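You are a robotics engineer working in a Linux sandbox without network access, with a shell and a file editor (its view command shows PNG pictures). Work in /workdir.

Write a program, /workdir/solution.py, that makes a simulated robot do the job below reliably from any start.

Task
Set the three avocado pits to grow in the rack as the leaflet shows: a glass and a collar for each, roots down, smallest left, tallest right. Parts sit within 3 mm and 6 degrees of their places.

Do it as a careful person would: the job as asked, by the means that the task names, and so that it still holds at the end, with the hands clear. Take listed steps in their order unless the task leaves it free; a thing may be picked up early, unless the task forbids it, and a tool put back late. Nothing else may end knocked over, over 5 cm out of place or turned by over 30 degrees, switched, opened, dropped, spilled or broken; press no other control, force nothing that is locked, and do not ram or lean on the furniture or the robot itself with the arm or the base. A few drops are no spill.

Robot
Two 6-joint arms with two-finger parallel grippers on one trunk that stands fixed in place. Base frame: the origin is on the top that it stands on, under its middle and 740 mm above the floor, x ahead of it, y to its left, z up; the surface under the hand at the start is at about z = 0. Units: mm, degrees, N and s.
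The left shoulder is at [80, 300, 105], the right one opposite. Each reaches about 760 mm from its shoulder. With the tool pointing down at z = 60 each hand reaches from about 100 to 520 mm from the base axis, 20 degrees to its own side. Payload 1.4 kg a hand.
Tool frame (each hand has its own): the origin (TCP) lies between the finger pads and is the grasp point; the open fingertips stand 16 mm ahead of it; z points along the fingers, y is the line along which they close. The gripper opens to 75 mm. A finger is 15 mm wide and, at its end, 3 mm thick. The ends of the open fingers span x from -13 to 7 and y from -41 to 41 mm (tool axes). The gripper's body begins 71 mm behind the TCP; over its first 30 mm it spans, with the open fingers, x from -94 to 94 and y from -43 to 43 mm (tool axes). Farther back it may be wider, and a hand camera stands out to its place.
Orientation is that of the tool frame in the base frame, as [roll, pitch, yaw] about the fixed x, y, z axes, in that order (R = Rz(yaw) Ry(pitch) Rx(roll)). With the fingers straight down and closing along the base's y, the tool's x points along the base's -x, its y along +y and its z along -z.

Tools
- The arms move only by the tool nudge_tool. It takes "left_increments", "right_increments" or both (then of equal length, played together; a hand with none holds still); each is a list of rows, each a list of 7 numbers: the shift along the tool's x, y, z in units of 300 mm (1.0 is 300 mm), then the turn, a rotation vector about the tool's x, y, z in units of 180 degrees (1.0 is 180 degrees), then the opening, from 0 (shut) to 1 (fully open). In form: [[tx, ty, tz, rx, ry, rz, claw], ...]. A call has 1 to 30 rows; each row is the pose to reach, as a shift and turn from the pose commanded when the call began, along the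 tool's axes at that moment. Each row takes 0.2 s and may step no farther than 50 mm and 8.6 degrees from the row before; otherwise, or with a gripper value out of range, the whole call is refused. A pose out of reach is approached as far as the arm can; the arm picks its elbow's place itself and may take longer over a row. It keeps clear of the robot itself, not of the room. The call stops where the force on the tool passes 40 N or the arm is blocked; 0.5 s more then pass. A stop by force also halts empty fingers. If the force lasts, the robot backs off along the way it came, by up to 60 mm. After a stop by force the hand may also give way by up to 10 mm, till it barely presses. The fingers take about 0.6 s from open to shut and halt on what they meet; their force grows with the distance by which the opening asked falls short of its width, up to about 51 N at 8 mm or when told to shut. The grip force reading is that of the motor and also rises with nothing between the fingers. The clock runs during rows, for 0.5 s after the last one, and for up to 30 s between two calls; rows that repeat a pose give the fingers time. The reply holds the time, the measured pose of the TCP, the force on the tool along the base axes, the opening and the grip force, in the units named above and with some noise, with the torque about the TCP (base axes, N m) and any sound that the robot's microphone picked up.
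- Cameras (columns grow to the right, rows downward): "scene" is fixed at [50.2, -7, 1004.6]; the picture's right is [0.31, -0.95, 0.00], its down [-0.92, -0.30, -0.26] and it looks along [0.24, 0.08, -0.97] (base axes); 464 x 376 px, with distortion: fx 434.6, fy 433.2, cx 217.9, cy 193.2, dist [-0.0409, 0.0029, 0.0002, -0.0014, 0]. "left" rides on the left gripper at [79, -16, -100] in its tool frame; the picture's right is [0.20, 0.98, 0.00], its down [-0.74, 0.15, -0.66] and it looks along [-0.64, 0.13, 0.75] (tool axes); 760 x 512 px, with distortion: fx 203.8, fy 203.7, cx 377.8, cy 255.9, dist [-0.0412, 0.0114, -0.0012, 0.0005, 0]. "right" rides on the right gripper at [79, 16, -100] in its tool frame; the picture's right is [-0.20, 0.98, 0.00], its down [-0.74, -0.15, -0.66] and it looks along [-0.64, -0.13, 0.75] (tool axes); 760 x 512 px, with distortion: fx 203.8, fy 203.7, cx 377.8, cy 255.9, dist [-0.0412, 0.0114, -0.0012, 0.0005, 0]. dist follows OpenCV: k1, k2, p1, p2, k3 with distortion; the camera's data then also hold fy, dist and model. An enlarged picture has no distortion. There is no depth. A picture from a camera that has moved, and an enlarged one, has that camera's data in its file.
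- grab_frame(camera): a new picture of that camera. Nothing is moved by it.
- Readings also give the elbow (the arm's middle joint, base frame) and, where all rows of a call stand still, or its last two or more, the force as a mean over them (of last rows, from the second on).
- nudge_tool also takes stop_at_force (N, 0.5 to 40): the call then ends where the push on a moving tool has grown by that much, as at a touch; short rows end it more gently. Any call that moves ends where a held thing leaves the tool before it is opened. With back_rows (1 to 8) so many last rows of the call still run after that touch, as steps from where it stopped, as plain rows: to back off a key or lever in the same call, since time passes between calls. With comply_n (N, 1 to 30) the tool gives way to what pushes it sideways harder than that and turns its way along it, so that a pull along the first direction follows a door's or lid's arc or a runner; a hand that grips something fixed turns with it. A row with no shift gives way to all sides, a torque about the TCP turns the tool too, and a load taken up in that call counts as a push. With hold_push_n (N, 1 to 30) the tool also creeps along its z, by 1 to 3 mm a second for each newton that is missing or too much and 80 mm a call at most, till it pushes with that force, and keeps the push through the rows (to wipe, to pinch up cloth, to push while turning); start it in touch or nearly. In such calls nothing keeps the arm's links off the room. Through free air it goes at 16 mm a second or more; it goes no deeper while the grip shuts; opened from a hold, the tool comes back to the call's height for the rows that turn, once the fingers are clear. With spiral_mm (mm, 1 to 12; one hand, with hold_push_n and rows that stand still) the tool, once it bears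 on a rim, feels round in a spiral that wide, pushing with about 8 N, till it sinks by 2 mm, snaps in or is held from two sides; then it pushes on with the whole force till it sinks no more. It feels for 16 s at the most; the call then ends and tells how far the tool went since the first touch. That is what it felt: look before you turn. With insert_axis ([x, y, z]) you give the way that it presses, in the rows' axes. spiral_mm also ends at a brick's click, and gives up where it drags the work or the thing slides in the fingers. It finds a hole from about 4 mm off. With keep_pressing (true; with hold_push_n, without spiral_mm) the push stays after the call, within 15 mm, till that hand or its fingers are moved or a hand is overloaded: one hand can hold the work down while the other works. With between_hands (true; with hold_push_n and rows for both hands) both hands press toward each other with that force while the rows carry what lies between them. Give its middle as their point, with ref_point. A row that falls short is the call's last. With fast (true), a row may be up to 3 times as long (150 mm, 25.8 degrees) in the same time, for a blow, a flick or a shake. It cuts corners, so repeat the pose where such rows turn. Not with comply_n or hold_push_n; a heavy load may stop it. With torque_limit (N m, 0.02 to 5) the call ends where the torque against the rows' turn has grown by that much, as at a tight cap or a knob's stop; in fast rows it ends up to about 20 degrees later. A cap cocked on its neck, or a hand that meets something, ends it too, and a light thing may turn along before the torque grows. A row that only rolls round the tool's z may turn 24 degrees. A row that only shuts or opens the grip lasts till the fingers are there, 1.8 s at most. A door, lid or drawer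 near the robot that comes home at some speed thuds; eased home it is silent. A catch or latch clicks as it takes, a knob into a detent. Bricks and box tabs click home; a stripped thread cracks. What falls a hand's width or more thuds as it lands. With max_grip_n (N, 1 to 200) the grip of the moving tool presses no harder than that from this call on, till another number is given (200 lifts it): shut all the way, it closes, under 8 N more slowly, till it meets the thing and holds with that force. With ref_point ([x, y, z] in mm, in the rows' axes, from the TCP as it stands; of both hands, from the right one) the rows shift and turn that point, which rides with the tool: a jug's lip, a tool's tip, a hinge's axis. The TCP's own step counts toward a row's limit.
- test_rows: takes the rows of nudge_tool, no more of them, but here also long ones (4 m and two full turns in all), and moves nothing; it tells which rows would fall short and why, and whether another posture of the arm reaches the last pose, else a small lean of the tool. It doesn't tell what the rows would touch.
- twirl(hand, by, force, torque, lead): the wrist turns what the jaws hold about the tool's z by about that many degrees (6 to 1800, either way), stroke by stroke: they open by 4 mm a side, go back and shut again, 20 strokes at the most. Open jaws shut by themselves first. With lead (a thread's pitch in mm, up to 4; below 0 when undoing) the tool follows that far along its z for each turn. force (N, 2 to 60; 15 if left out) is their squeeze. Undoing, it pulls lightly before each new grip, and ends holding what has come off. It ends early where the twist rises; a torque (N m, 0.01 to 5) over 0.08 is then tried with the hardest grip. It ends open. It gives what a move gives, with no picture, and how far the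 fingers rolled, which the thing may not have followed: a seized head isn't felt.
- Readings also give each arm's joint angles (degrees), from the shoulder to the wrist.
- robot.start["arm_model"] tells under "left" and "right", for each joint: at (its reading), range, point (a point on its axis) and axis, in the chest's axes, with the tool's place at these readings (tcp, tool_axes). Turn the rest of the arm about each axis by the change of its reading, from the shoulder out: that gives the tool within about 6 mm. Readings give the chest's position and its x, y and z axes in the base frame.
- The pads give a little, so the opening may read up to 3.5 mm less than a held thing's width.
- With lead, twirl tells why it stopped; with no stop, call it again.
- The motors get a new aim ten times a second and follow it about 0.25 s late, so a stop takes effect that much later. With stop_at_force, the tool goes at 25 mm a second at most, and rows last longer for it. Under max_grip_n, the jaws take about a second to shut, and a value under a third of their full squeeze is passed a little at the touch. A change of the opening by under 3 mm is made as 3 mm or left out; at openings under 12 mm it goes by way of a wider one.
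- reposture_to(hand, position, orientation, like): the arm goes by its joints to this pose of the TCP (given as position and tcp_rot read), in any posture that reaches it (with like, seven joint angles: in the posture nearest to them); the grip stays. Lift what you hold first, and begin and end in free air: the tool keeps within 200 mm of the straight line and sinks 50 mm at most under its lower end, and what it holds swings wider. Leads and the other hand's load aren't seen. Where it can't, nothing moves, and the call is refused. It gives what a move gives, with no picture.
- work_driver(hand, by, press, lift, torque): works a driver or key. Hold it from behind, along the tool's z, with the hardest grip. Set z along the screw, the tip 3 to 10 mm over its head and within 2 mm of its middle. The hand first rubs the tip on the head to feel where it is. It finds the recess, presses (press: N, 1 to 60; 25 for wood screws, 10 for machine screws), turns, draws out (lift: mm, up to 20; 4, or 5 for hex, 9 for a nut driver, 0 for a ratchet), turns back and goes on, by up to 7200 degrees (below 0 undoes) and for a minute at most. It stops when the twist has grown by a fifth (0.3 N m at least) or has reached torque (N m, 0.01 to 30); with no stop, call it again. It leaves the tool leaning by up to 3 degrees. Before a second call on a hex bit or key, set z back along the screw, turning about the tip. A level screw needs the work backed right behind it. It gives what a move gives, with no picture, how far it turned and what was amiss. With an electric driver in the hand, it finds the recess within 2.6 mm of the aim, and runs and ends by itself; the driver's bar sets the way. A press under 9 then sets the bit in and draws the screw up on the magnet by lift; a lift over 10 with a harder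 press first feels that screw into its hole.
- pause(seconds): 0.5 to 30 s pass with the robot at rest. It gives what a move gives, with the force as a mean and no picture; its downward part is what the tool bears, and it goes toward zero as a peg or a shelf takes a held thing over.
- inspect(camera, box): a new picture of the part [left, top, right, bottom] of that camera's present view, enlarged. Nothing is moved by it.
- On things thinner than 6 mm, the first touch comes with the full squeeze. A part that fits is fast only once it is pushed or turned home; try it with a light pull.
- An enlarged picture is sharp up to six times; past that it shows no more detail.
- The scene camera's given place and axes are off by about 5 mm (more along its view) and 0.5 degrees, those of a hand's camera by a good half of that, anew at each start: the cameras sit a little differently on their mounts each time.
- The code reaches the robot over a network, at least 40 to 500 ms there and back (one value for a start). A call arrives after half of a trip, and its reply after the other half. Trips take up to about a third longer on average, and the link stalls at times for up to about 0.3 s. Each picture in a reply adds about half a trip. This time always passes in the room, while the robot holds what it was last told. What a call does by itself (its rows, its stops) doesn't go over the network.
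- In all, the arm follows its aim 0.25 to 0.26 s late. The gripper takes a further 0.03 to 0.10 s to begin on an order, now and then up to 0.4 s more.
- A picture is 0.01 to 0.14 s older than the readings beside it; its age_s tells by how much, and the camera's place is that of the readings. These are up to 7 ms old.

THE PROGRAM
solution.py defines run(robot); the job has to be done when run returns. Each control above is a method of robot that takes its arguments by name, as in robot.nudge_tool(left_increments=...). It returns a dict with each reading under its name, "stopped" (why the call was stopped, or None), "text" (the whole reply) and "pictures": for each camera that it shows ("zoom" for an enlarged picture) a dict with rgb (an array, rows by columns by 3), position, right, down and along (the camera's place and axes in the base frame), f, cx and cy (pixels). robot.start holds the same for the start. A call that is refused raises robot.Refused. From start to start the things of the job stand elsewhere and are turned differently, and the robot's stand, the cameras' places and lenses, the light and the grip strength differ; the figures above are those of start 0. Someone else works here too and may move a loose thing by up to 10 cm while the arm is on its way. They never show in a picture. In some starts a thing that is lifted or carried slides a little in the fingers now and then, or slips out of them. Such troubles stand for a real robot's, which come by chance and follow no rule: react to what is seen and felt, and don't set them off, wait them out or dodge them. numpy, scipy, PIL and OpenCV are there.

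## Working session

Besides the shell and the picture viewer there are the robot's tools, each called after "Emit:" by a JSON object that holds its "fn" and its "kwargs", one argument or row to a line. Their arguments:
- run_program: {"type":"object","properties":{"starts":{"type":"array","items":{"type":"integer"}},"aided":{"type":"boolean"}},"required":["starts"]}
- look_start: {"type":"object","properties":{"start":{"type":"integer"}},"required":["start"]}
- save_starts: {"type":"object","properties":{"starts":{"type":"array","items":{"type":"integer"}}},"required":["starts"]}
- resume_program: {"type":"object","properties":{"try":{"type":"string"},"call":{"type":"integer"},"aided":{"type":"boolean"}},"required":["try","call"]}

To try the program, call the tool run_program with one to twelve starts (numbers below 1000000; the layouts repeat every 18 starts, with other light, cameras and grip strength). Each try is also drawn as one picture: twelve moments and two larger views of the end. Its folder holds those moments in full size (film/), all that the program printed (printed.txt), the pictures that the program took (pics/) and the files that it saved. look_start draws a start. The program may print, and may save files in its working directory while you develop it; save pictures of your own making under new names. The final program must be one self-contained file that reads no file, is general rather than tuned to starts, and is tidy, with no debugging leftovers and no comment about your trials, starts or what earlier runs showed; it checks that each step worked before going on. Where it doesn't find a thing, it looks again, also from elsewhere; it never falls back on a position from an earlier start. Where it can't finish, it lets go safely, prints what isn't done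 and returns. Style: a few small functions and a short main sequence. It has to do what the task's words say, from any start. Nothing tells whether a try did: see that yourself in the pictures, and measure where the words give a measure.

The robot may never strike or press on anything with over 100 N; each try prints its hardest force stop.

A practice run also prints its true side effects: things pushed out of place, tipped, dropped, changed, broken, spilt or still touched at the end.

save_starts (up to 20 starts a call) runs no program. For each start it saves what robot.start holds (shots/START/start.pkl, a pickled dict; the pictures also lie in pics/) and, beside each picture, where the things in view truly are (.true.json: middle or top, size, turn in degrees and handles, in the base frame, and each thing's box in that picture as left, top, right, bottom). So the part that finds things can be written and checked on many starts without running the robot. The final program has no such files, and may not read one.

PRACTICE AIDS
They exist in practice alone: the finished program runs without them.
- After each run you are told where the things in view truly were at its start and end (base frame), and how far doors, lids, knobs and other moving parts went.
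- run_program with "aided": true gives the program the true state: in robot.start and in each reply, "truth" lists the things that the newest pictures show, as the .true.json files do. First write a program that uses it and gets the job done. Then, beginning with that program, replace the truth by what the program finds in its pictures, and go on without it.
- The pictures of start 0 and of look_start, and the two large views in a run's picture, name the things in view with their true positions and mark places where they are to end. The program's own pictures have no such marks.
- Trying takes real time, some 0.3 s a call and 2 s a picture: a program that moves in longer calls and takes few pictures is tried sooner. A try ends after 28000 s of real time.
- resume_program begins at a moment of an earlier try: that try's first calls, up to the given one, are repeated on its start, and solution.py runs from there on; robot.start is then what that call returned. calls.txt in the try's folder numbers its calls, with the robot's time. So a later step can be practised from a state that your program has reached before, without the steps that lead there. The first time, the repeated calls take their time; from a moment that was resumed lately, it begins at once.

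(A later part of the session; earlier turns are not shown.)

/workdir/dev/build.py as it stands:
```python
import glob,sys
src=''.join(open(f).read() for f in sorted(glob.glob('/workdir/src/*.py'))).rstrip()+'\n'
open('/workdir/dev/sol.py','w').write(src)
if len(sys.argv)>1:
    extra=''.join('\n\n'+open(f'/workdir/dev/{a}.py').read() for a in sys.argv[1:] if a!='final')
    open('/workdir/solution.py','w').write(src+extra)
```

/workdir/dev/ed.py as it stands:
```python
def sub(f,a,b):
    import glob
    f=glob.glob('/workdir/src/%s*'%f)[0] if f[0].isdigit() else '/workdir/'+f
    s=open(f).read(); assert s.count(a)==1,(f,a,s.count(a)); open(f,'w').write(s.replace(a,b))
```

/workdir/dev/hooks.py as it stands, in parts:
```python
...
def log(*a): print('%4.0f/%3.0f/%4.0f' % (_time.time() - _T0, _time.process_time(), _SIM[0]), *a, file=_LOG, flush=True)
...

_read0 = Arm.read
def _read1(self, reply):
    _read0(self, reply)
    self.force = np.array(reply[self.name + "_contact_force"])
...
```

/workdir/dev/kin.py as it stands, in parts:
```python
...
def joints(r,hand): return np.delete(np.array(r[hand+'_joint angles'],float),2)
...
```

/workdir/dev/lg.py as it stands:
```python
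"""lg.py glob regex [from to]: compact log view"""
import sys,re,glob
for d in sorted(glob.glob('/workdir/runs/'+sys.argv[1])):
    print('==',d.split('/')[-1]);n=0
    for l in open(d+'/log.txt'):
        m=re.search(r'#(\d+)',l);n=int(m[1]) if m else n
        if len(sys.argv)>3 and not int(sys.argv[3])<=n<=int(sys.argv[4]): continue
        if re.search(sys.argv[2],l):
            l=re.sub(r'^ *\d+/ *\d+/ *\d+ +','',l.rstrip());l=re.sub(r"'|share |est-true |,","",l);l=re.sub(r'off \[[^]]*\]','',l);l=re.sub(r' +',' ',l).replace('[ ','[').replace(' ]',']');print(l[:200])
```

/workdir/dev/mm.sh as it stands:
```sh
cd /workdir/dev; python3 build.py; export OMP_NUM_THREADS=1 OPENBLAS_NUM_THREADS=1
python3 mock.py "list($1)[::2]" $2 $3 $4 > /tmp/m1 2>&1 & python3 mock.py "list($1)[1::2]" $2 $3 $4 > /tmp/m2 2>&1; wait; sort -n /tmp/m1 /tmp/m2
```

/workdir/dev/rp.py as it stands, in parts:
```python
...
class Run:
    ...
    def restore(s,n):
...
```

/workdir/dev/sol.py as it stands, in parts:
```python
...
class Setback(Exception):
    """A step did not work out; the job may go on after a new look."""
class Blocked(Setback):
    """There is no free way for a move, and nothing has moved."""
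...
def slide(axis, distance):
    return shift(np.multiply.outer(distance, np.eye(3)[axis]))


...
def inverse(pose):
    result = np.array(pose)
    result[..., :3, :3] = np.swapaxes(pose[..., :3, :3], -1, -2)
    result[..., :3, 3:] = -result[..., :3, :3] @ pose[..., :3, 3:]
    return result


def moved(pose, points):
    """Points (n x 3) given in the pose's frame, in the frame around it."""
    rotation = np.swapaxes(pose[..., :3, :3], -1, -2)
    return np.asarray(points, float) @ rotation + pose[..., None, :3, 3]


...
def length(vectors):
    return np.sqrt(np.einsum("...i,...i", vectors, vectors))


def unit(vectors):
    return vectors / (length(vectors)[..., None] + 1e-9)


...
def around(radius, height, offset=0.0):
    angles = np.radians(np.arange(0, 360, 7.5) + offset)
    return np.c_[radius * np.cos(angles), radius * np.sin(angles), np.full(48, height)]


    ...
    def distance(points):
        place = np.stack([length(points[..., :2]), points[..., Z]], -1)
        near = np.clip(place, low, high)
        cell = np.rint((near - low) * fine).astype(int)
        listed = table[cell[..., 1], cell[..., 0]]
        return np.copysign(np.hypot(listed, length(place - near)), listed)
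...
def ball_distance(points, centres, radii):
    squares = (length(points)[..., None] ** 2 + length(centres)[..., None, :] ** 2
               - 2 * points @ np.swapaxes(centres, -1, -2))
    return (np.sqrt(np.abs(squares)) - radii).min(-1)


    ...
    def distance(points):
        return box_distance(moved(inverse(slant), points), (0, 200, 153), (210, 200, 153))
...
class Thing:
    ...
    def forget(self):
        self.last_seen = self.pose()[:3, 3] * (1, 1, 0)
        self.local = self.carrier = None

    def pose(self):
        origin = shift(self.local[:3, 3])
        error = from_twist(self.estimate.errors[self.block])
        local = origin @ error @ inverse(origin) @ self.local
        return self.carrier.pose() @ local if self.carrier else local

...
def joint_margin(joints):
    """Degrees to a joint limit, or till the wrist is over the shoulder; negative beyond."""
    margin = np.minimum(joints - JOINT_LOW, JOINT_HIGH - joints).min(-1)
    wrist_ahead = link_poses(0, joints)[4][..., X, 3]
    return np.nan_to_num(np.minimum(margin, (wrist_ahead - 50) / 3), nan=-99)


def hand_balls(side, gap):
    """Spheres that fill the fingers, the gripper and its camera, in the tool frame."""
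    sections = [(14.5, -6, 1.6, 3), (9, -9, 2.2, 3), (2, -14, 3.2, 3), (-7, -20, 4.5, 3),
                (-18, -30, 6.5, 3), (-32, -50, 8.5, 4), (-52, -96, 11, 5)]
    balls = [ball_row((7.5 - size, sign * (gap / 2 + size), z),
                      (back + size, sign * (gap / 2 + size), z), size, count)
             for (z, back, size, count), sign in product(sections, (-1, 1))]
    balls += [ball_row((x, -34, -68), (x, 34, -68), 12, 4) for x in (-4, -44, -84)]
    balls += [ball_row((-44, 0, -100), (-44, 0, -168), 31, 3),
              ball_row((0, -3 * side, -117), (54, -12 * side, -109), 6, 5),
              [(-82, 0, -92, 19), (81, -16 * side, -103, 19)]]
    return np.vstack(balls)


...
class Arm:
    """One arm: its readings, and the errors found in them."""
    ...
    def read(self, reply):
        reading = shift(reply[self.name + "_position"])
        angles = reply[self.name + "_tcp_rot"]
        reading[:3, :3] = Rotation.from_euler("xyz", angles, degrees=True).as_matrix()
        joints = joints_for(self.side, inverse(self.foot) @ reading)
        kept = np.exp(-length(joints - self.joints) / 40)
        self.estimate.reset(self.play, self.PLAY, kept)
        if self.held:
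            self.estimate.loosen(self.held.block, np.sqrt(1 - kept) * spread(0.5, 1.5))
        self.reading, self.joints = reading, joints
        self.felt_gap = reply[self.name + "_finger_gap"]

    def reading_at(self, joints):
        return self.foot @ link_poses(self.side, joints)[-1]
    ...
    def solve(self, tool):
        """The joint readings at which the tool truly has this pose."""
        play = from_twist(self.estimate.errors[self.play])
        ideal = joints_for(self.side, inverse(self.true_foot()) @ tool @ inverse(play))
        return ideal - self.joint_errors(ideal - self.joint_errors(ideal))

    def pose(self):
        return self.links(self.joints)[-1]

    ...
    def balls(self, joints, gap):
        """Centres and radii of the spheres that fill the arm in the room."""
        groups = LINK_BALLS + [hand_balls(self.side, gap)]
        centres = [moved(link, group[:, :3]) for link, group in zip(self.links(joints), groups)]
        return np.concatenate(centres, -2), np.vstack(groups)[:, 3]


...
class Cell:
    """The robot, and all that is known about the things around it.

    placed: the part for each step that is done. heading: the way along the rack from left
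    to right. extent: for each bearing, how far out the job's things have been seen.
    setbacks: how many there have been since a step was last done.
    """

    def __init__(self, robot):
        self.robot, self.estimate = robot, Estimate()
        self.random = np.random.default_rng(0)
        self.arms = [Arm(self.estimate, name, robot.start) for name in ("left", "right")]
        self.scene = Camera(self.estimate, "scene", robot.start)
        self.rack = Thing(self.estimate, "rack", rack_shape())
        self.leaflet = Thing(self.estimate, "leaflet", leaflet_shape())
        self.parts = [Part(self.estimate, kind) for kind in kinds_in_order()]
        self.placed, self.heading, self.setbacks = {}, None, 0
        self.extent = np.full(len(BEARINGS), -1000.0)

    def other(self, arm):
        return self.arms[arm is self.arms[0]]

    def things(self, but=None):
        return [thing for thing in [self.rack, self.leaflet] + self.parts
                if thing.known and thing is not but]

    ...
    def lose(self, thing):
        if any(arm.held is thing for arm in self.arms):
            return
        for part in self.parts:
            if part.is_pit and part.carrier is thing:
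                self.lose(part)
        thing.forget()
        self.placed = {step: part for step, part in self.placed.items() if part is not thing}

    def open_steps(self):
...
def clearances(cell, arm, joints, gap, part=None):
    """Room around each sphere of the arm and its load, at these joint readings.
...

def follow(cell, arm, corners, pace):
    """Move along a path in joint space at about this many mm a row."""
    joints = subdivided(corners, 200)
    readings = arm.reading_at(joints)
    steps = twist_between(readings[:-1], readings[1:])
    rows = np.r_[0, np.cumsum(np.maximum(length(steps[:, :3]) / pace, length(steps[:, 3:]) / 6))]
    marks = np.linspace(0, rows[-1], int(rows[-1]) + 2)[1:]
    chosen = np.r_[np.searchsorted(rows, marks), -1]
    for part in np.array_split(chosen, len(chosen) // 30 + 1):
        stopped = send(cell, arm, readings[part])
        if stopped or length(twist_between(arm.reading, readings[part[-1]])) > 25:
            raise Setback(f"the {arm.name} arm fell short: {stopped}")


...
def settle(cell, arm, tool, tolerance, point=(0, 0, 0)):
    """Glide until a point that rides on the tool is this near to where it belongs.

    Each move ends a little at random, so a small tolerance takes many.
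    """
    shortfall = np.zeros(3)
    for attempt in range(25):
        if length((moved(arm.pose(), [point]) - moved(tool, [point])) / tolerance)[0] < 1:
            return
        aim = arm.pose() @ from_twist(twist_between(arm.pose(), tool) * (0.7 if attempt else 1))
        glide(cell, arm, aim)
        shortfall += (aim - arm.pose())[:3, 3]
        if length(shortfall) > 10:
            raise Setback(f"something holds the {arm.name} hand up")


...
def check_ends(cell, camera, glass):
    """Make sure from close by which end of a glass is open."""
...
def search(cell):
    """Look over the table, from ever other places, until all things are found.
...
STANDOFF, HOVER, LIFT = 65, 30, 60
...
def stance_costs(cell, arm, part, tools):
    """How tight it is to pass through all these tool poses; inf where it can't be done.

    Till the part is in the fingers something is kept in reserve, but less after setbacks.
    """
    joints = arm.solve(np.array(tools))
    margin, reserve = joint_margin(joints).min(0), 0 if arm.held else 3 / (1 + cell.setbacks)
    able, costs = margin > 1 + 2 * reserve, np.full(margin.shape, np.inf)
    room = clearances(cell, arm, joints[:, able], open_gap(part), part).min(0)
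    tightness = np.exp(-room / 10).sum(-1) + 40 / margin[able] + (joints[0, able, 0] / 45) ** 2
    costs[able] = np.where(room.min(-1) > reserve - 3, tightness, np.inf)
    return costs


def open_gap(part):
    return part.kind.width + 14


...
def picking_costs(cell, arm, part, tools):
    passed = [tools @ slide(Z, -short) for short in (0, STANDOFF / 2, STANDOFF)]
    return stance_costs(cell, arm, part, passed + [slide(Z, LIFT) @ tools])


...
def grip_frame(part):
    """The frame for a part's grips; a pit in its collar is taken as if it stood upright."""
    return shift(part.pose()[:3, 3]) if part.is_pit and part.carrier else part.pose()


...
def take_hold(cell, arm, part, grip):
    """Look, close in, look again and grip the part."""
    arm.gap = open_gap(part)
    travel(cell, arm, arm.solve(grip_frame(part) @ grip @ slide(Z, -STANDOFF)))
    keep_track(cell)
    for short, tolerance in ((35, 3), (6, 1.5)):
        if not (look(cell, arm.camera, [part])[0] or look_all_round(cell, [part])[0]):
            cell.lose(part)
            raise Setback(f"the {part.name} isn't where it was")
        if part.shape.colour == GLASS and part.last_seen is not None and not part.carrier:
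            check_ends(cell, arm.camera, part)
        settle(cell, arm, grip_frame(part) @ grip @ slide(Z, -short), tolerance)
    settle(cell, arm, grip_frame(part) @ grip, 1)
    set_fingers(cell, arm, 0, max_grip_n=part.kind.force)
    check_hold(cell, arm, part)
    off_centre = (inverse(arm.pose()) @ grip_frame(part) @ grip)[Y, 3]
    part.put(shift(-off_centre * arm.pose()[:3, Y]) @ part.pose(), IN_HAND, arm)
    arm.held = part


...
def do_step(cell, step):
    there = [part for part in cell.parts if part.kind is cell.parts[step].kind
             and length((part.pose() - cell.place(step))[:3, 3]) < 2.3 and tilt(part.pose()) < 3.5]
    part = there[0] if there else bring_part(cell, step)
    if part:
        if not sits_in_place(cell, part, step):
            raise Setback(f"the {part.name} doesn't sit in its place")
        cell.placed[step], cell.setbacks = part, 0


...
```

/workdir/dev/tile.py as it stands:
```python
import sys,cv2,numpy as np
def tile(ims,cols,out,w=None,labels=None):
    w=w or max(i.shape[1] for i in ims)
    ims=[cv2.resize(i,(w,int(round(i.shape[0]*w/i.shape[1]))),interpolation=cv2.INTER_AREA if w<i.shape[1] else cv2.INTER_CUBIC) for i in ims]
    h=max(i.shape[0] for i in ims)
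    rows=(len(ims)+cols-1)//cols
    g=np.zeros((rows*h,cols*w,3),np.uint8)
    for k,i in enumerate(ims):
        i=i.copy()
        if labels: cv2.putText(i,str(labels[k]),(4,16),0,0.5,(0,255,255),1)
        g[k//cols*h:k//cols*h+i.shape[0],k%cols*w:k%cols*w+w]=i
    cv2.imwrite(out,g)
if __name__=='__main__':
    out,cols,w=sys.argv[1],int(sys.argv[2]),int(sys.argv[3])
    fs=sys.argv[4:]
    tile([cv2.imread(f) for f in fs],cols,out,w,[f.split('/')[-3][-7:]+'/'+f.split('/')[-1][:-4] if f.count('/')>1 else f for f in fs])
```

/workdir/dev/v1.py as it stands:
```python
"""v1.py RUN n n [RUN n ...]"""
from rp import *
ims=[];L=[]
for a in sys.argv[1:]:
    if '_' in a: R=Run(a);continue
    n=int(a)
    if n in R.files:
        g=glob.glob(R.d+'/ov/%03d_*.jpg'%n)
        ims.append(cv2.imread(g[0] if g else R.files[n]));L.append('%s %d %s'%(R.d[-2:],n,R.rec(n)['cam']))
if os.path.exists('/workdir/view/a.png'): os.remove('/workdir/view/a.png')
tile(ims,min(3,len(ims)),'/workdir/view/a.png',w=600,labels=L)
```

View /workdir/view/a.png

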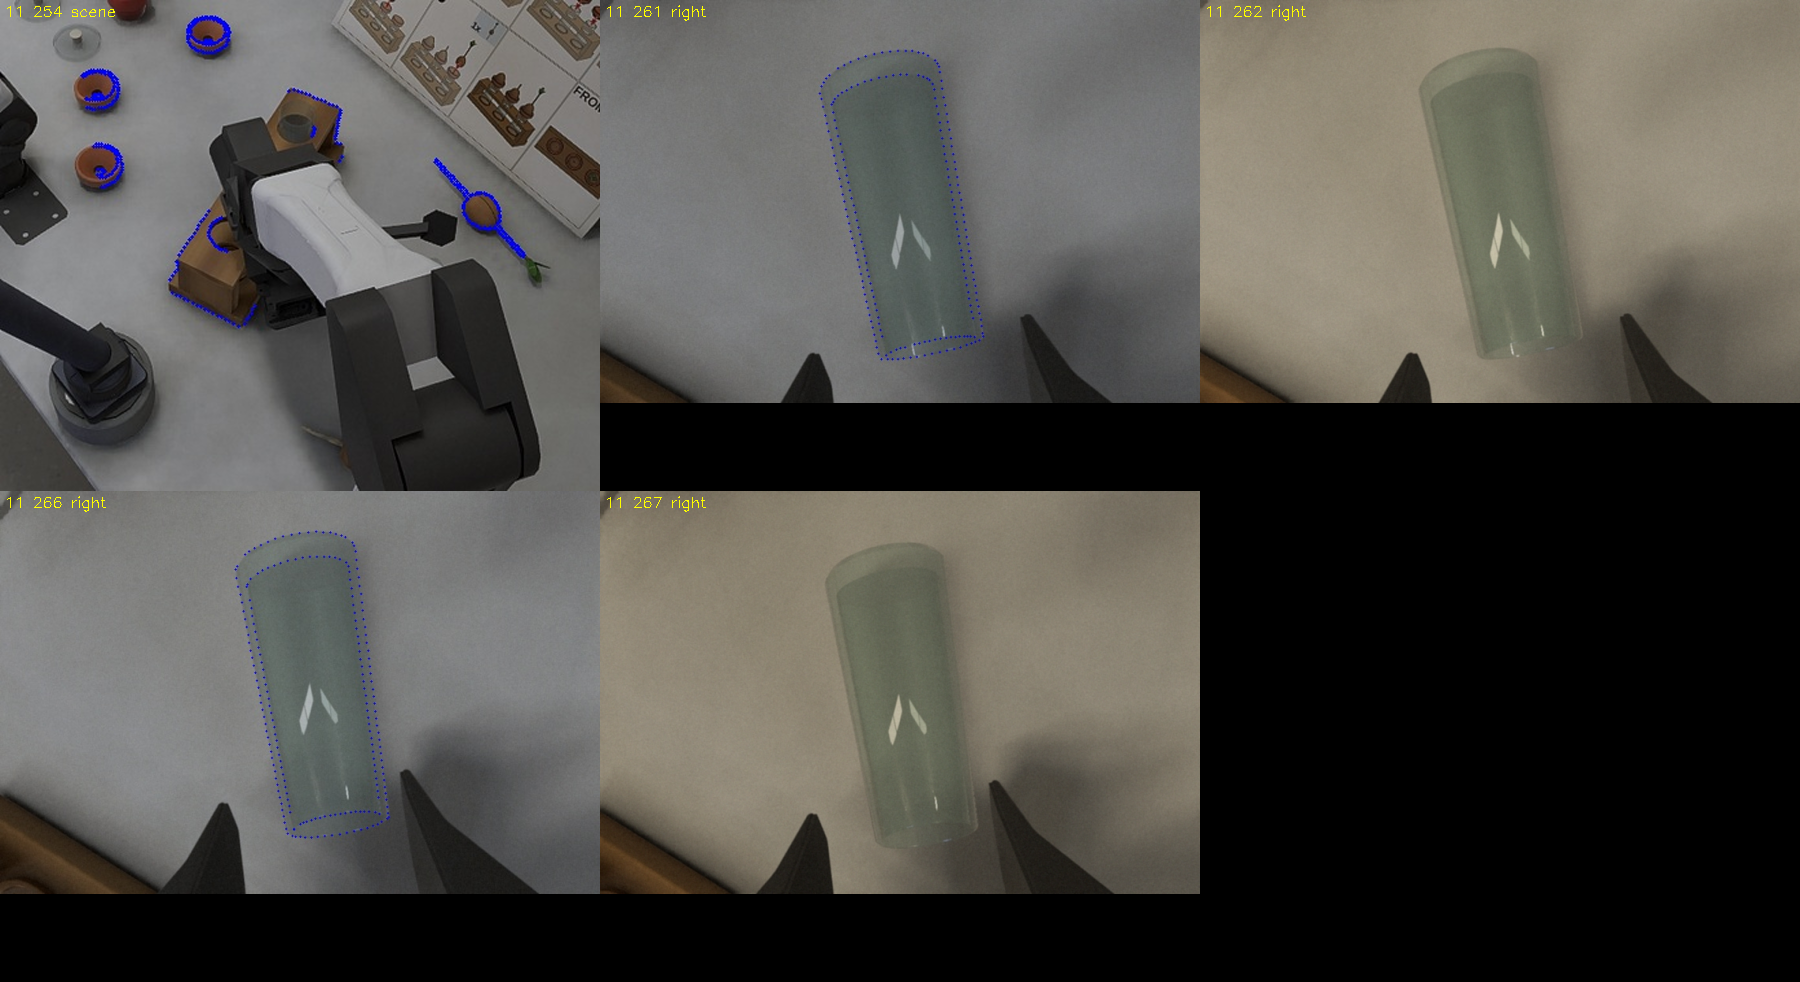

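```bash
cd /workdir/dev; python3 - <<'E'
from rp import *
R=Run('033_start11');r=R.restore(266);c=R.cell;a=c.arms[1]
cen,rad=a.balls(a.joints,a.felt_gap)
T=a.pose();print(T, a.joints)
for th in c.things():
    d=th.distance(cen)-rad
    if d.min()<45:
        for i in np.argsort(d)[:3]: print(th.name,'%.1f'%d[i],i,moved(inverse(T),cen[i:i+1])[0],rad[i],cen[i])
# rack top edge and glass rims in the tool frame
e=moved(inverse(T)@c.rack.pose(),[(x,s*32,82) for s in (1,) for x in range(-60,131,10)])
print(e.round(0).tolist())
for g in c.parts[:3]:
    if g.carrier: 
        p=moved(inverse(T)@g.pose(),around(20,90)[::6]);print(p.round(0).tolist())
print('F tool', T[:3,:3].T@np.array([-12.3,-10.1,30.6]))
R.restore(261);a=c.arms[1];g=[p for p in c.parts[:3] if not p.carrier][0]
T2=a.pose()@slide(Z,65);j=a.solve(T2);print('final room',clearances(c,a,j,54,g).min())
E
```

```text
[[  0.75  -0.5    0.43 280.56]
 [ -0.52  -0.85  -0.07 -87.9 ]
 [  0.4   -0.17  -0.9   58.1 ]
 [  0.     0.     0.     1.  ]] [ 66.63   1.37 125.95  44.06 115.97 -80.39]
rack 3.6 59 [-85.  -37.9 -52. ] 11.0 [213.02  -7.63  77.07]
rack 4.8 73 [-84. -34. -68.] 12.0 [204.97 -10.28  91.23]
rack 16.5 74 [-84.   -11.33 -68.  ] 12.0 [193.69 -29.57  87.44]
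glass 15.2 22 [-4.4 28.5 14.5] 1.6 [ 269.28 -110.95   38.52]
glass 15.2 19 [ -4.4 -28.5  14.5] 1.6 [297.64 -62.42  48.03]
glass 16.4 21 [ 0.75 28.5  14.5 ] 1.6 [ 273.17 -113.62   40.59]
budding pit 40.5 0 [-56.62 285.57 -61.74] 48.0 [  69.33 -297.01   43.26]
budding pit 46.4 1 [ -34.98  265.82 -115.05] 48.0 [  72.61 -287.49  103.25]
budding pit 81.9 62 [-44.25  37.9  -52.  ] 11.0 [206.04 -93.32  80.8 ]
[[-28.0, -147.0, -12.0], [-33.0, -140.0, -16.0], [-38.0, -132.0, -19.0], [-43.0, -124.0, -23.0], [-48.0, -116.0, -27.0], [-54.0, -109.0, -31.0], [-59.0, -101.0, -34.0], [-64.0, -93.0, -38.0], [-69.0, -85.0, -42.0], [-74.0, -78.0, -45.0], [-79.0, -70.0, -49.0], [-84.0, -62.0, -53.0], [-89.0, -55.0, -57.0], [-95.0, -47.0, -60.0], [-100.0, -39.0, -64.0], [-105.0, -31.0, -68.0], [-110.0, -24.0, -72.0], [-115.0, -16.0, -75.0], [-120.0, -8.0, -79.0], [-125.0, -0.0, -83.0]]
[[-54.0, -126.0, -58.0], [-61.0, -140.0, -59.0], [-74.0, -145.0, -64.0], [-86.0, -139.0, -70.0], [-90.0, -125.0, -75.0], [-84.0, -111.0, -74.0], [-70.0, -106.0, -69.0], [-58.0, -112.0, -63.0]]
[[-14.0, -180.0, -31.0], [-16.0, -195.0, -29.0], [-28.0, -205.0, -32.0], [-42.0, -204.0, -39.0], [-50.0, -192.0, -44.0], [-48.0, -177.0, -46.0], [-36.0, -167.0, -43.0], [-23.0, -169.0, -37.0]]
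F tool [  8.27   9.61 -32.08]
final room 4.712931014312739
```

```bash
cd /workdir/dev; python3 - <<'E'
import re,glob,numpy as np
F=[]
for f in sorted(glob.glob('/workdir/runs/0[23]*/log.txt')):
    if int(f.split('/')[-2][:3])<24: continue
    for l in open(f):
        m=re.search(r'#(\d+) ([lr]) (\w+) (\d+) at \[(.*?)\] err \[(.*?)\] F \[(.*?)\] gap ([\d.]+)',l)
        if m: F.append((np.linalg.norm(np.array(m[7].split(),float)),f.split('/')[-2],m[1],m[2],m[3],m[5],m[7],m[8]))
v=np.array([f[0] for f in F]);print(len(v),np.percentile(v,[50,90,99,99.5]))
last=None
for f in F:
    if f[0]>9 and f[1]!='033_start11': print('%.0f'%f[0],*[re.sub(' +',' ',x) for x in f[1:]])
E
python3 lg.py '033_start12' 'follow|fingers|lower|SETBACK' 660 671 | cut -c1-130;python3 lg.py '033_start12' 'follow|fingers|lower|SETBACK' 600 607 | cut -c1-130
```

```text
13137 [1.3190906  2.47184142 5.51829065 8.06061758]
16 024_start14 299 l run 273.2 83.6 122.9 -2.2 2.3 15.5 51.7
13 024_start14 301 l run 273.7 83.5 123.2 -0.2 2.1 13.3 51.7
13 024_start14 303 l run 273.9 83.6 123.2 -1.3 1.4 12.5 51.7
14 024_start14 305 l run 273.5 83. 123.2 -2.3 3. 13.9 51.7
15 024_start14 307 l run 274. 84.4 123.  -2. 1.8 14.9 51.7
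13 024_start14 309 l run 273.4 83.8 122.9 -1.6 1.1 12.5 51.7
14 024_start14 311 l run 273.1 83.3 123.  -0.9 1.7 13.8 51.7
13 024_start14 313 l run 273.6 84.6 122.9 -2.3 1.3 12.8 51.7
14 024_start14 315 l run 273.2 83.8 122.8 -0.8 1.4 13.8 51.7
14 024_start14 317 l run 274. 83.4 122.9 -2.6 2.1 13.4 51.7
9 025_start18 259 l lower 348.5 -6. 108.1 -1.3 3.1 8.8 39.2
10 025_start18 279 l lower 347.9 -7.2 108.9 -3.3 4.7 8.4 39.2
13 025_start18 515 l lower 347.8 -9.9 136.1 -0.1 -0.5 13.4 51.7
11 025_start18 600 l lower 347.3 -9.4 128.7  0.6 0. 10.7 52.9
14 025_start18 640 l lower 347.7 -9.5 132.9 -2.7 2.2 13.7 51.8
10 025_start18 682 l lower 347.5 -10.9 128.9 -2. 1.2 10.2 52.8
12 025_start18 727 l lower 346.2 -9.7 129.7 -0.2 0.7 11.9 52.2
15 026_start37 243 l put_in  189.4 -171.4 158.3 -2. 3.2 14.2 39.1
10 026_start37 602 r put_in  196.2 -153. 128.9 -0.5 -0.1 9.7 51.9
10 031_start108 355 r glide  241.4 -193.6 26.6  2.2 -3.4 9.5 49.7
14 031_start108 356 r glide  241.2 -193.7 26.5  3.4 -5.1 12.7 49.7
16 031_start108 357 r glide  241.2 -193.6 26.3  1.9 -7.3 14.1 49.7
19 031_start108 358 r glide  240.9 -193.7 26.1  3.9 -8.5 17.1 49.7
19 031_start108 359 r glide  241.1 -193.6 26.1  2.3 -7.8 16.9 49.7
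22 031_start108 360 r glide  240.9 -193.7 25.8  2.5 -9. 19.9 49.5
14 033_start12 607 r follow 221.8 -55.8 63.1 -5.5 -5.9 11.3 50.0
12 033_start12 1075 l follow 242.4 35.7 98.5 -0.3 1.1 11.5 67.8
16 033_start12 1076 l follow 243.3 36.7 98.  -2. 2.8 15.6 67.6
22 033_start12 1077 l follow 242.9 35.9 97.  -2.4 4.8 21.4 67.6
21 033_start12 1078 l follow 242.7 35.5 96.1 -3.9 5.6 20.1 67.6
23 033_start12 1079 l follow 243.2 35.7 95.8 -2.9 4.5 22.1 67.4
23 033_start12 1080 l follow 242.6 35.2 95.  -2.5 4.9 22.1 67.6
22 033_start12 1081 l follow 242.8 35.3 94.9 -2.8 5.7 21.4 67.6
23 033_start12 1082 l follow 243.3 35.4 95.4 -4. 6.8 21.2 67.6
9 033_start15 645 l follow  426. -195.8 28.5 -3.8 7.7 2.9 49.7
9 033_start15 647 l follow  425.7 -195.9 28.4 -1.2 2.2 8.9 49.5
10 033_start15 648 l follow  427.6 -195. 28.  -3.7 6.3 6.5 49.7
10 033_start15 649 l follow  426.9 -196. 28.1 -1.5 2.1 10.1 49.7
12 033_start15 650 l follow  426.6 -196. 27.7 -4.2 6.2 9.4 49.7
13 033_start15 651 l follow  426. -196.2 27.5 -6.4 7.6 8.9 49.7
== 033_start12
#660 l follow 2 at [407.3 16.4 181.7] err [1.4 -0.1 -0.7] F [0.3 -0.9 -0.2] gap 35.5
#664 l follow 2 at [405. 16.8 176.3] err [-1.2 -0.1 -0.7] F [-1.1 -0.1 0.2] gap 35.5
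#665 l follow 2 at [406.2 16.8 176.8] err [0.4 -0. 0.] F [-1.5 0.1 -0.8] gap 35.5
#666 l lower 9 at [406.6 16.6 145.2] err [0.3 -0.3 1.3] F [-0.7 0.2 2.8] gap 35.5 {stop_at_force: 18}
#670 l follow 2 at [404.8 16.3 145.1] err [-1.5 -0.4 7.4] F [1.5 0.6 4.8] gap 35.5
#671 l follow 2 at [405.2 17.5 144.3] err [-0.7 0.9 4.4] F [-1.6 0.3 4.2] gap 35.5
SETBACK #671 something holds the left hand up
== 033_start12
#601 l follow 17 at [314.6 304. 471.2] err [1.2 -0.1 -2.4] F [0.2 -0.5 1.7] gap 67.6
#602 r follow 20 at [229.4 -77.1 89.3] err [-0.6 -1. -1.] F [1.5 0.9 0.8] gap 50.0
#607 r follow 7 at [221.8 -55.8 63.1] err [1.4 -5.1 9.6] F [-5.5 -5.9 11.3] gap 50.0
SETBACK #607 something holds the right hand up
```

```bash
cd /workdir/dev && cat > ct.py <<'E'
"""ct.py RUN n hand x y z : nearest balls when the tool (posture of picture n) is at x y z"""
from rp import *
def ct(run,n,h,pos):
    R=Run(run);n=max(k for k in R.ns if k<=n);R.restore(n);c=R.cell;a=c.arms[h=='r']
    T=a.pose();T[:3,3]=pos;j=a.solve(T);cen,rad=a.balls(j,a.felt_gap)
    print(run,n,'joints',j.round(0),'up in tool',T[2,:3])
    out=[]
    fs=[(t.name,t.distance) for t in c.things(a.held)]+[('table',lambda p:p[...,2]),('trunk',trunk_distance),('other',lambda p:ball_distance(p,*c.other(a).balls(c.other(a).joints,50)))]
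    for name,f in fs:
        d=f(cen)-rad;i=d.argmin()
        g=unit(np.array([(f(cen[i:i+1]+e)-f(cen[i:i+1]-e))[0] for e in np.eye(3)]))
        out.append((d[i],name,i,moved(inverse(T),cen[i:i+1])[0].round(0),rad[i],'point',moved(inverse(T),[cen[i]-g*(d[i]+rad[i])])[0].round(0),'n',g))
    for o in sorted(out,key=lambda o:o[0])[:3]: print('   %.1f'%o[0],*o[1:])
if __name__=='__main__':
    ct('031_start108',356,'r',(241.2,-193.6,26.6))
    ct('033_start15',647,'l',(425.7,-195.9,28.4))
    ct('033_start12',607,'r',(221.8,-55.8,63.1))
    ct('033_start12',670,'l',(404.8,16.3,145.1))
    ct('033_start11',266,'r',(279.7,-87.6,61.7))
E
python3 ct.py; python3 v1.py 033_start12 667 668 669 031_start108 347 348 349 350 351 352 353 354
```

```text
031_start108 353 joints [  4.   5. 131.  64.  74.  95.] up in tool [ 0.24 -0.35 -0.91]
   -54.9 trunk 0 [-108. -173.   20.] 48.0 point [-107. -175.   13.] n [0. 0. 1.]
   -4.9 table 0 [-108. -173.   20.] 48.0 point [-119. -158.   59.] n [0. 0. 1.]
   6.4 split pit 20 [ 6. 27. 15.] 1.6 point [ 7. 19. 13.] n [ 0.87 -0.03 -0.5 ]
033_start15 643 joints [ 60.  51.  59.  33.  89. -95.] up in tool [ 0.01  0.5  -0.87]
   -57.0 trunk 0 [ -76. -510. -308.] 48.0 point [ -76. -505. -316.] n [0. 0. 1.]
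   -7.0 table 0 [ -76. -510. -308.] 48.0 point [ -76. -530. -272.] n [0. 0. 1.]
   6.5 budding pit 20 [ 6. 26. 15.] 1.6 point [ 6. 18. 13.] n [ 0.37 -0.85  0.38]
033_start12 606 joints [ 67.  -7. 125.  42.  93. -55.] up in tool [-0.1  -0.28 -0.96]
   -54.9 trunk 0 [118. 248. -63.] 48.0 point [117. 246. -70.] n [0. 0. 1.]
   -4.9 table 0 [118. 248. -63.] 48.0 point [122. 260. -22.] n [0. 0. 1.]
   22.5 split pit 17 [  6. -27.  15.] 1.6 point [ 15. -13.  32.] n [0.11 0.43 0.9 ]
033_start12 669 joints [18. 35. 92. 47. 15. 93.] up in tool [ 0.96 -0.01 -0.27]
   -55.7 trunk 0 [-144.  407. -148.] 48.0 point [-137.  407. -150.] n [0. 0. 1.]
   -5.7 table 0 [-144.  407. -148.] 48.0 point [-185.  408. -137.] n [0. 0. 1.]
   3.4 collar 37 [-16. -22.  -7.] 4.5 point [-21. -19.  -3.] n [0.46 0.23 0.86]
033_start11 266 joints [ 67.   1. 125.  45. 116. -80.] up in tool [ 0.4  -0.17 -0.9 ]
   -54.7 trunk 0 [-57. 286. -58.] 48.0 point [-55. 285. -64.] n [0. 0. 1.]
   -4.7 table 0 [-57. 286. -58.] 48.0 point [-75. 293. -19.] n [0. 0. 1.]
   3.1 rack 59 [-85. -38. -52.] 11.0 point [-96. -46. -55.] n [ 0.36 -0.93  0.  ]
```

View /workdir/view/a.png

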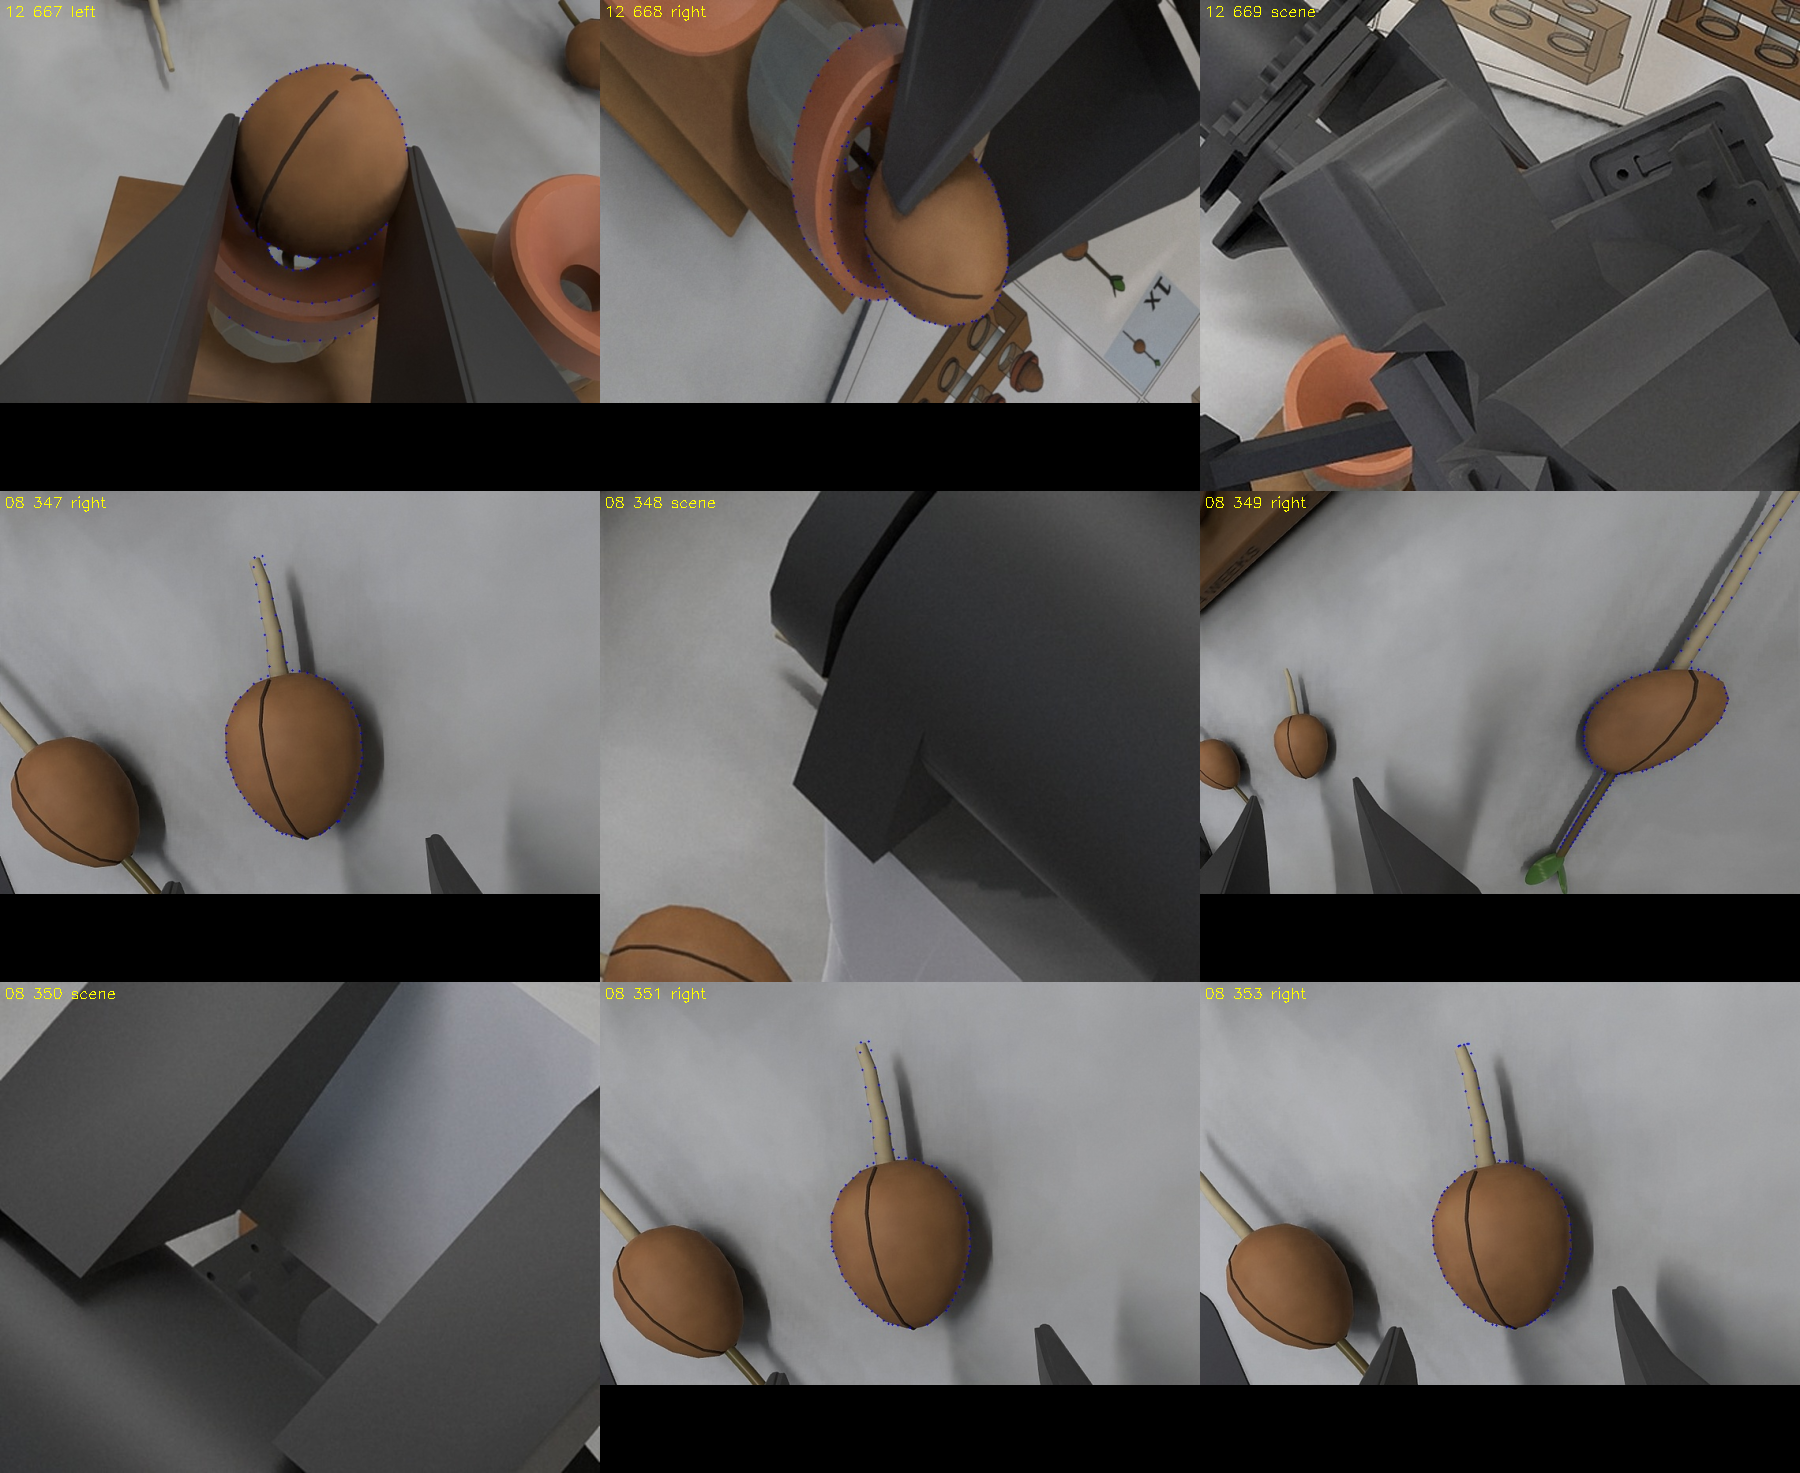

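```bash
cd /workdir/dev && sed -i 's/cen,rad=a.balls(j,a.felt_gap)$/cen,rad=a.balls(j,a.felt_gap);cen,rad=cen[2:],rad[2:]/; s/\[:3\]: print/[:2]: print/' ct.py && python3 ct.py
```

```text
031_start108 353 joints [  4.   5. 131.  64.  74.  95.] up in tool [ 0.24 -0.35 -0.91]
   1.6 table 20 [-4. 27. 15.] 1.6 point [-5. 28. 17.] n [0. 0. 1.]
   6.4 split pit 18 [ 6. 27. 15.] 1.6 point [ 7. 19. 13.] n [ 0.87 -0.03 -0.5 ]
033_start15 643 joints [ 60.  51.  59.  33.  89. -95.] up in tool [ 0.01  0.5  -0.87]
   1.0 table 17 [ -4. -26.  15.] 1.6 point [ -4. -28.  17.] n [0. 0. 1.]
   6.5 budding pit 18 [ 6. 26. 15.] 1.6 point [ 6. 18. 13.] n [ 0.37 -0.85  0.38]
033_start12 606 joints [ 67.  -7. 125.  42.  93. -55.] up in tool [-0.1  -0.28 -0.96]
   22.5 split pit 15 [  6. -27.  15.] 1.6 point [ 15. -13.  32.] n [0.11 0.43 0.9 ]
   28.1 collar 57 [-85. -36. -52.] 11.0 point [-82. -71. -35.] n [-0.85 -0.49  0.18]
033_start12 669 joints [18. 35. 92. 47. 15. 93.] up in tool [ 0.96 -0.01 -0.27]
   3.4 collar 35 [-16. -22.  -7.] 4.5 point [-21. -19.  -3.] n [0.46 0.23 0.86]
   19.4 glass 35 [-16. -22.  -7.] 4.5 point [-35. -16.   5.] n [0.34 0.19 0.92]
033_start11 266 joints [ 67.   1. 125.  45. 116. -80.] up in tool [ 0.4  -0.17 -0.9 ]
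   3.1 rack 57 [-85. -38. -52.] 11.0 point [-96. -46. -55.] n [ 0.36 -0.93  0.  ]
   17.1 glass 20 [-4. 29. 14.] 1.6 point [-8. 14. 26.] n [-0.49 -0.73  0.49]
```

```bash
cd /workdir/dev && python3 - <<'E'
from ed import sub
import re
s=open('hooks.py').read(); open('hooks.py','w').write(s[:s.index('\n\n_read0 = Arm.read')])
sub('30','''        self.felt_gap = reply[self.name + "_finger_gap"]
''','''        self.felt_gap = reply[self.name + "_finger_gap"]
        self.force = np.array(reply[self.name + "_contact_force"])
''')
sub('30','''    sections = [(14.5, -6, 1.6, 3), (9, -9, 2.2, 3), (2, -14, 3.2, 3), (-7, -20, 4.5, 3),
                (-18, -30, 6.5, 3), (-32, -50, 8.5, 4), (-52, -96, 11, 5)]''','''    sections = [(14.5, -7, 1.6, 3), (9, -12, 2.2, 3), (2, -18, 3.2, 3), (-7, -24, 4.5, 3),
                (-18, -33, 6.5, 3), (-32, -50, 8.5, 4), (-52, -99, 12.5, 5)]''')
sub('50','''    setbacks: how many there have been since a step was last done.
''','''    setbacks: how many there have been since a step was last done. bumps: the tool poses
    in which a hand was held up since then.
''')
sub('50','''        self.placed, self.heading, self.setbacks = {}, None, 0
''','''        self.placed, self.heading, self.setbacks, self.bumps = {}, None, 0, []
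''')
sub('50','''        thing.forget()
''','''        thing.forget()
        self.bumps = []
''')
sub('50','''def follow(cell, arm, corners, pace):''','''def give_way(cell, arm, reason):
    """End a move that gets no farther, and note the pose so that later plans avoid it."""
    cell.bumps.append(arm.pose())
    raise Setback(f"the {arm.name} arm fell short: {reason}")


def follow(cell, arm, corners, pace):''')
sub('50','''            raise Setback(f"the {arm.name} arm fell short: {stopped}")
''','''            give_way(cell, arm, stopped or "it didn't follow")
''')
sub('50','''    shortfall = np.zeros(3)
''','''    shortfall, free_force = np.zeros(3), arm.force
''')
sub('50','''        if length(shortfall) > 10:
            raise Setback(f"something holds the {arm.name} hand up")
''','''        if length(shortfall) > 10 or length(arm.force - free_force) > 15:
            give_way(cell, arm, "something is in the way")
''')
sub('80','''    joints = arm.solve(np.array(tools))
    margin, reserve = joint_margin(joints).min(0), 0 if arm.held else 3 / (1 + cell.setbacks)
    able, costs = margin > 1 + 2 * reserve, np.full(margin.shape, np.inf)
    room = clearances(cell, arm, joints[:, able], open_gap(part), part).min(0)
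    tightness = np.exp(-room / 10).sum(-1) + 40 / margin[able] + (joints[0, able, 0] / 45) ** 2
    costs[able] = np.where(room.min(-1) > reserve - 3, tightness, np.inf)
''','''    joints = arm.solve(np.array(tools))
    margin, reserve = joint_margin(joints).min(0), 0 if arm.held else 3 / (1 + cell.setbacks)
    able, costs = margin > 1 + 2 * reserve, np.full(margin.shape, np.inf)
    for bump in cell.bumps:
        able &= (np.abs(tools - bump) > (0.3, 0.3, 0.3, 12)).any((-1, -2)).all(0)
    room = clearances(cell, arm, joints[:, able], open_gap(part), part).min(0)
    tightness = np.exp(-room / 10).sum(-1) + 6 * np.exp(-room.min(-1) / 2.5)
    strain = 40 / margin[able] + (joints[0, able, 0] / 45) ** 2
    costs[able] = np.where(room.min(-1) > reserve - 3, tightness + strain, np.inf)
''')
sub('80','for short in (0, STANDOFF / 2, STANDOFF)]','for short in np.linspace(0, STANDOFF, 5)]')
sub('80','''            check_ends(cell, arm.camera, part)
        settle(cell, arm, grip_frame(part) @ grip @ slide(Z, -short), tolerance)
''','''            check_ends(cell, arm.camera, part)
        tool = grip_frame(part) @ grip @ slide(Z, -short)
        if not clearances(cell, arm, arm.solve(tool), arm.gap, part).min() > -4:
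            raise Blocked(f"there is no room to take the {part.name} as planned")
        settle(cell, arm, tool, tolerance)
''')
sub('80','cell.placed[step], cell.setbacks = part, 0','cell.placed[step], cell.setbacks, cell.bumps = part, 0, []')
E
bash mm.sh 'range(18)' | cut -c1-200
```

```text
0 OK 176c 252p 1445r 79s 2 bed_in 6 20:Lc24 STAYr 43:Rs-75 DOWN 23:Ls75 50:Rb-90 DOWN 24:Rb75 42:Rl-90 DOWN 23:Rl82
1 OK 162c 294p 1417r 57s 2 bed_in 6 STAYr 23:Rs75 41:Rb105 DOWN 23:Lb82 44:Rl105 DOWN 22:Ll82
2 OK 158c 221p 1279r 44s 2 bed_in 6 26:Rs82 47:Rb-90 DOWN 22:Rb82 25:Rl90
3 OK 167c 272p 1407r 63s 2 bed_in 6 STAYr 26:Rs82 40:Rb-90 DOWN 23:Rb75 45:Rl90 DOWN 25:Ll82
4 OK 147c 259p 1158r 27s 2 bed_in 6 27:Rs82 28:Rb90 24:Rl90
5 OK 164c 287p 1467r 59s 2 bed_in 6 STAYr 25:Rs82 41:Rb105 DOWN 23:Lb75 40:Rl105 DOWN 22:Ll75
6 OK 158c 249p 1308r 45s 2 bed_in 6 23:Rs90 42:Rb-90 DOWN 22:Rb82 26:Rl82
7 OK 175c 263p 1545r 71s 2 bed_in 6 44:Rs105 DOWN 23:Rs75 42:Rb105 DOWN 24:Rb75 43:Rl105 DOWN 26:Rl75
8 OK 147c 241p 1182r 25s 2 bed_in 6 22:Lc16 STAYr 24:Rs90 27:Rb82 27:Rl82
9 OK 156c 252p 1280r 44s 2 bed_in 6 22:Rs75 40:Rb-75 DOWN 22:Rb75 25:Rl90
10 OK 159c 249p 1308r 42s 2 bed_in 6 28:Rs90 41:Rb-90 DOWN 21:Rb75 24:Rl90
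11 OK 179c 284p 1442r 70s 2 bed_in 6 45:Lc0 DOWN 38:Rs-90 DOWN 22:Rs75 50:Rb-90 DOWN 22:Rb82 25:Rl82
12 OK 168c 273p 1381r 57s 2 bed_in 6 38:Rs-90 DOWN 21:Rs82 25:Rb90 40:Rl-75 DOWN 23:Rl75
13 OK 155c 283p 1219r 39s 2 bed_in 6 45:Lc0 DOWN 25:Rs90 26:Rb90 23:Rl90
14 OK 156c 285p 1301r 45s 2 bed_in 6 30:Rs90 48:Rb-90 DOWN 23:Rb75 27:Rl82
15 OK 146c 264p 1209r 26s 2 bed_in 6 24:Rs75 29:Rb90 25:Rl82
16 OK 167c 255p 1329r 58s 2 bed_in 6 26:Rs90 41:Lb105 DOWN 21:Lb82 41:Rl-90 DOWN 24:Rl82
17 OK 157c 267p 1317r 43s 2 bed_in 6 23:Rs75 57:Rb-90 DOWN 28:Rb82 28:Rl82
```

```bash
cd /workdir/runs && for d in 031* 032*; do echo -n "$d: "; grep PICK $d/log.txt | grep pit | sed -E 's/.*PICK #[0-9]+ (.)[a-z]+ (.)[a-z]+ pit lean ([-0-9]+).*/\1\2\3/' | tr '\n' ' '; echo; done
```

```text
031_start108: rs75 rb82 rl82 
031_start109: rs75 rb105 rb75 rl105 ll82 
031_start110: rs82 rb82 rl-75 rl82 
031_start111: rs82 rb105 lb75 rl105 ll75 ll67 
031_start112: rs82 rb82 rl90 
031_start113: rs75 rb105 lb82 rl105 ll82 
031_start114: rs90 rb82 rl82 
031_start115: rs82 rb90 rb75 rl105 rl67 
031_start116: rs82 rb-90 rb82 rl82 
032_start117: rs75 rb-75 rb75 rl90 
032_start118: rs90 rb-90 rb75 rl82 
032_start119: rs90 rb82 rl-75 rl75 
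032_start120: rs82 rb82 rl90 
032_start121: rs82 rb82 rl82 
032_start122: rs90 lb120 rb75 rl82 
032_start123: rs75 rb82 rl82 
032_start124: rs82 rb75 rl90 
032_start125: rs75 rb-90 rb75 rl82 
```

```bash
cd /workdir/dev && sed -n 1,22p mock.py | cut -c1-220
```

```text
"""Kinematic mock with oracle vision: mock.py LAYOUTS [move] [v]"""
import sys,pickle,json,time,os,glob,io,contextlib
import sol,warnings;warnings.simplefilter("ignore",UserWarning)
from sol import *
np.set_printoptions(precision=0,suppress=True,linewidth=170)
def truth(s,rng):
    ts={(t['name'],tuple(t['centre'])):t for f in glob.glob(f'/workdir/shots/{s}/pics/*.true.json') for t in json.load(open(f))['things']}.values()
    W=[]
    for t in ts:
        n,c=t['name'],t['centre']
        if 'rack' in n: W.append(['rack',shift(c[:2]+[0])@turn(Z,t['yaw'])])
        elif n=='pit nursery leaflet': W.append(['leaflet',shift(c[:2]+[0])@turn(Z,t['yaw'])@slide(Y,-76)])
        elif n=='tall glass' or n=='pit collar': W.append([n.split()[1],shift(c[:2]+[0])])
        elif 'avoc' in n:
            k=n.split()[0];W.append([k+' pit',shift(c[:2]+[17.7])@turn(Z,rng.uniform(-125,-55))@turn(Y,90)@slide(Z,dict(leafy=-11.2,budding=6.1,split=9.1)[k])])
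    rack=[w[1] for w in W if w[0]=='rack'][0]
    for n,k in [('leaflet',1),('glass',3),('collar',3),('split pit',1),('budding pit',1),('leafy pit',1)]:
        while sum(w[0]==n for w in W)<k:
            if n=='leaflet': W.append([n,shift([520,rack[1,3]+50,0])@turn(Z,-90)]);continue
            p=np.array([rng.uniform(130,420),rack[1,3]+rng.uniform(150,300)*(-1 if 'pit' in n else 1),17.7*('pit' in n)])
            if min(length(w[1][:3,3]-p) for w in W)>90 and rack_distance(moved(inverse(rack),[p]))[0]>50: W.append([n,shift(p)@(turn(Z,-90)@turn(Y,90) if 'pit' in n else np.eye(4))])
    return W
```

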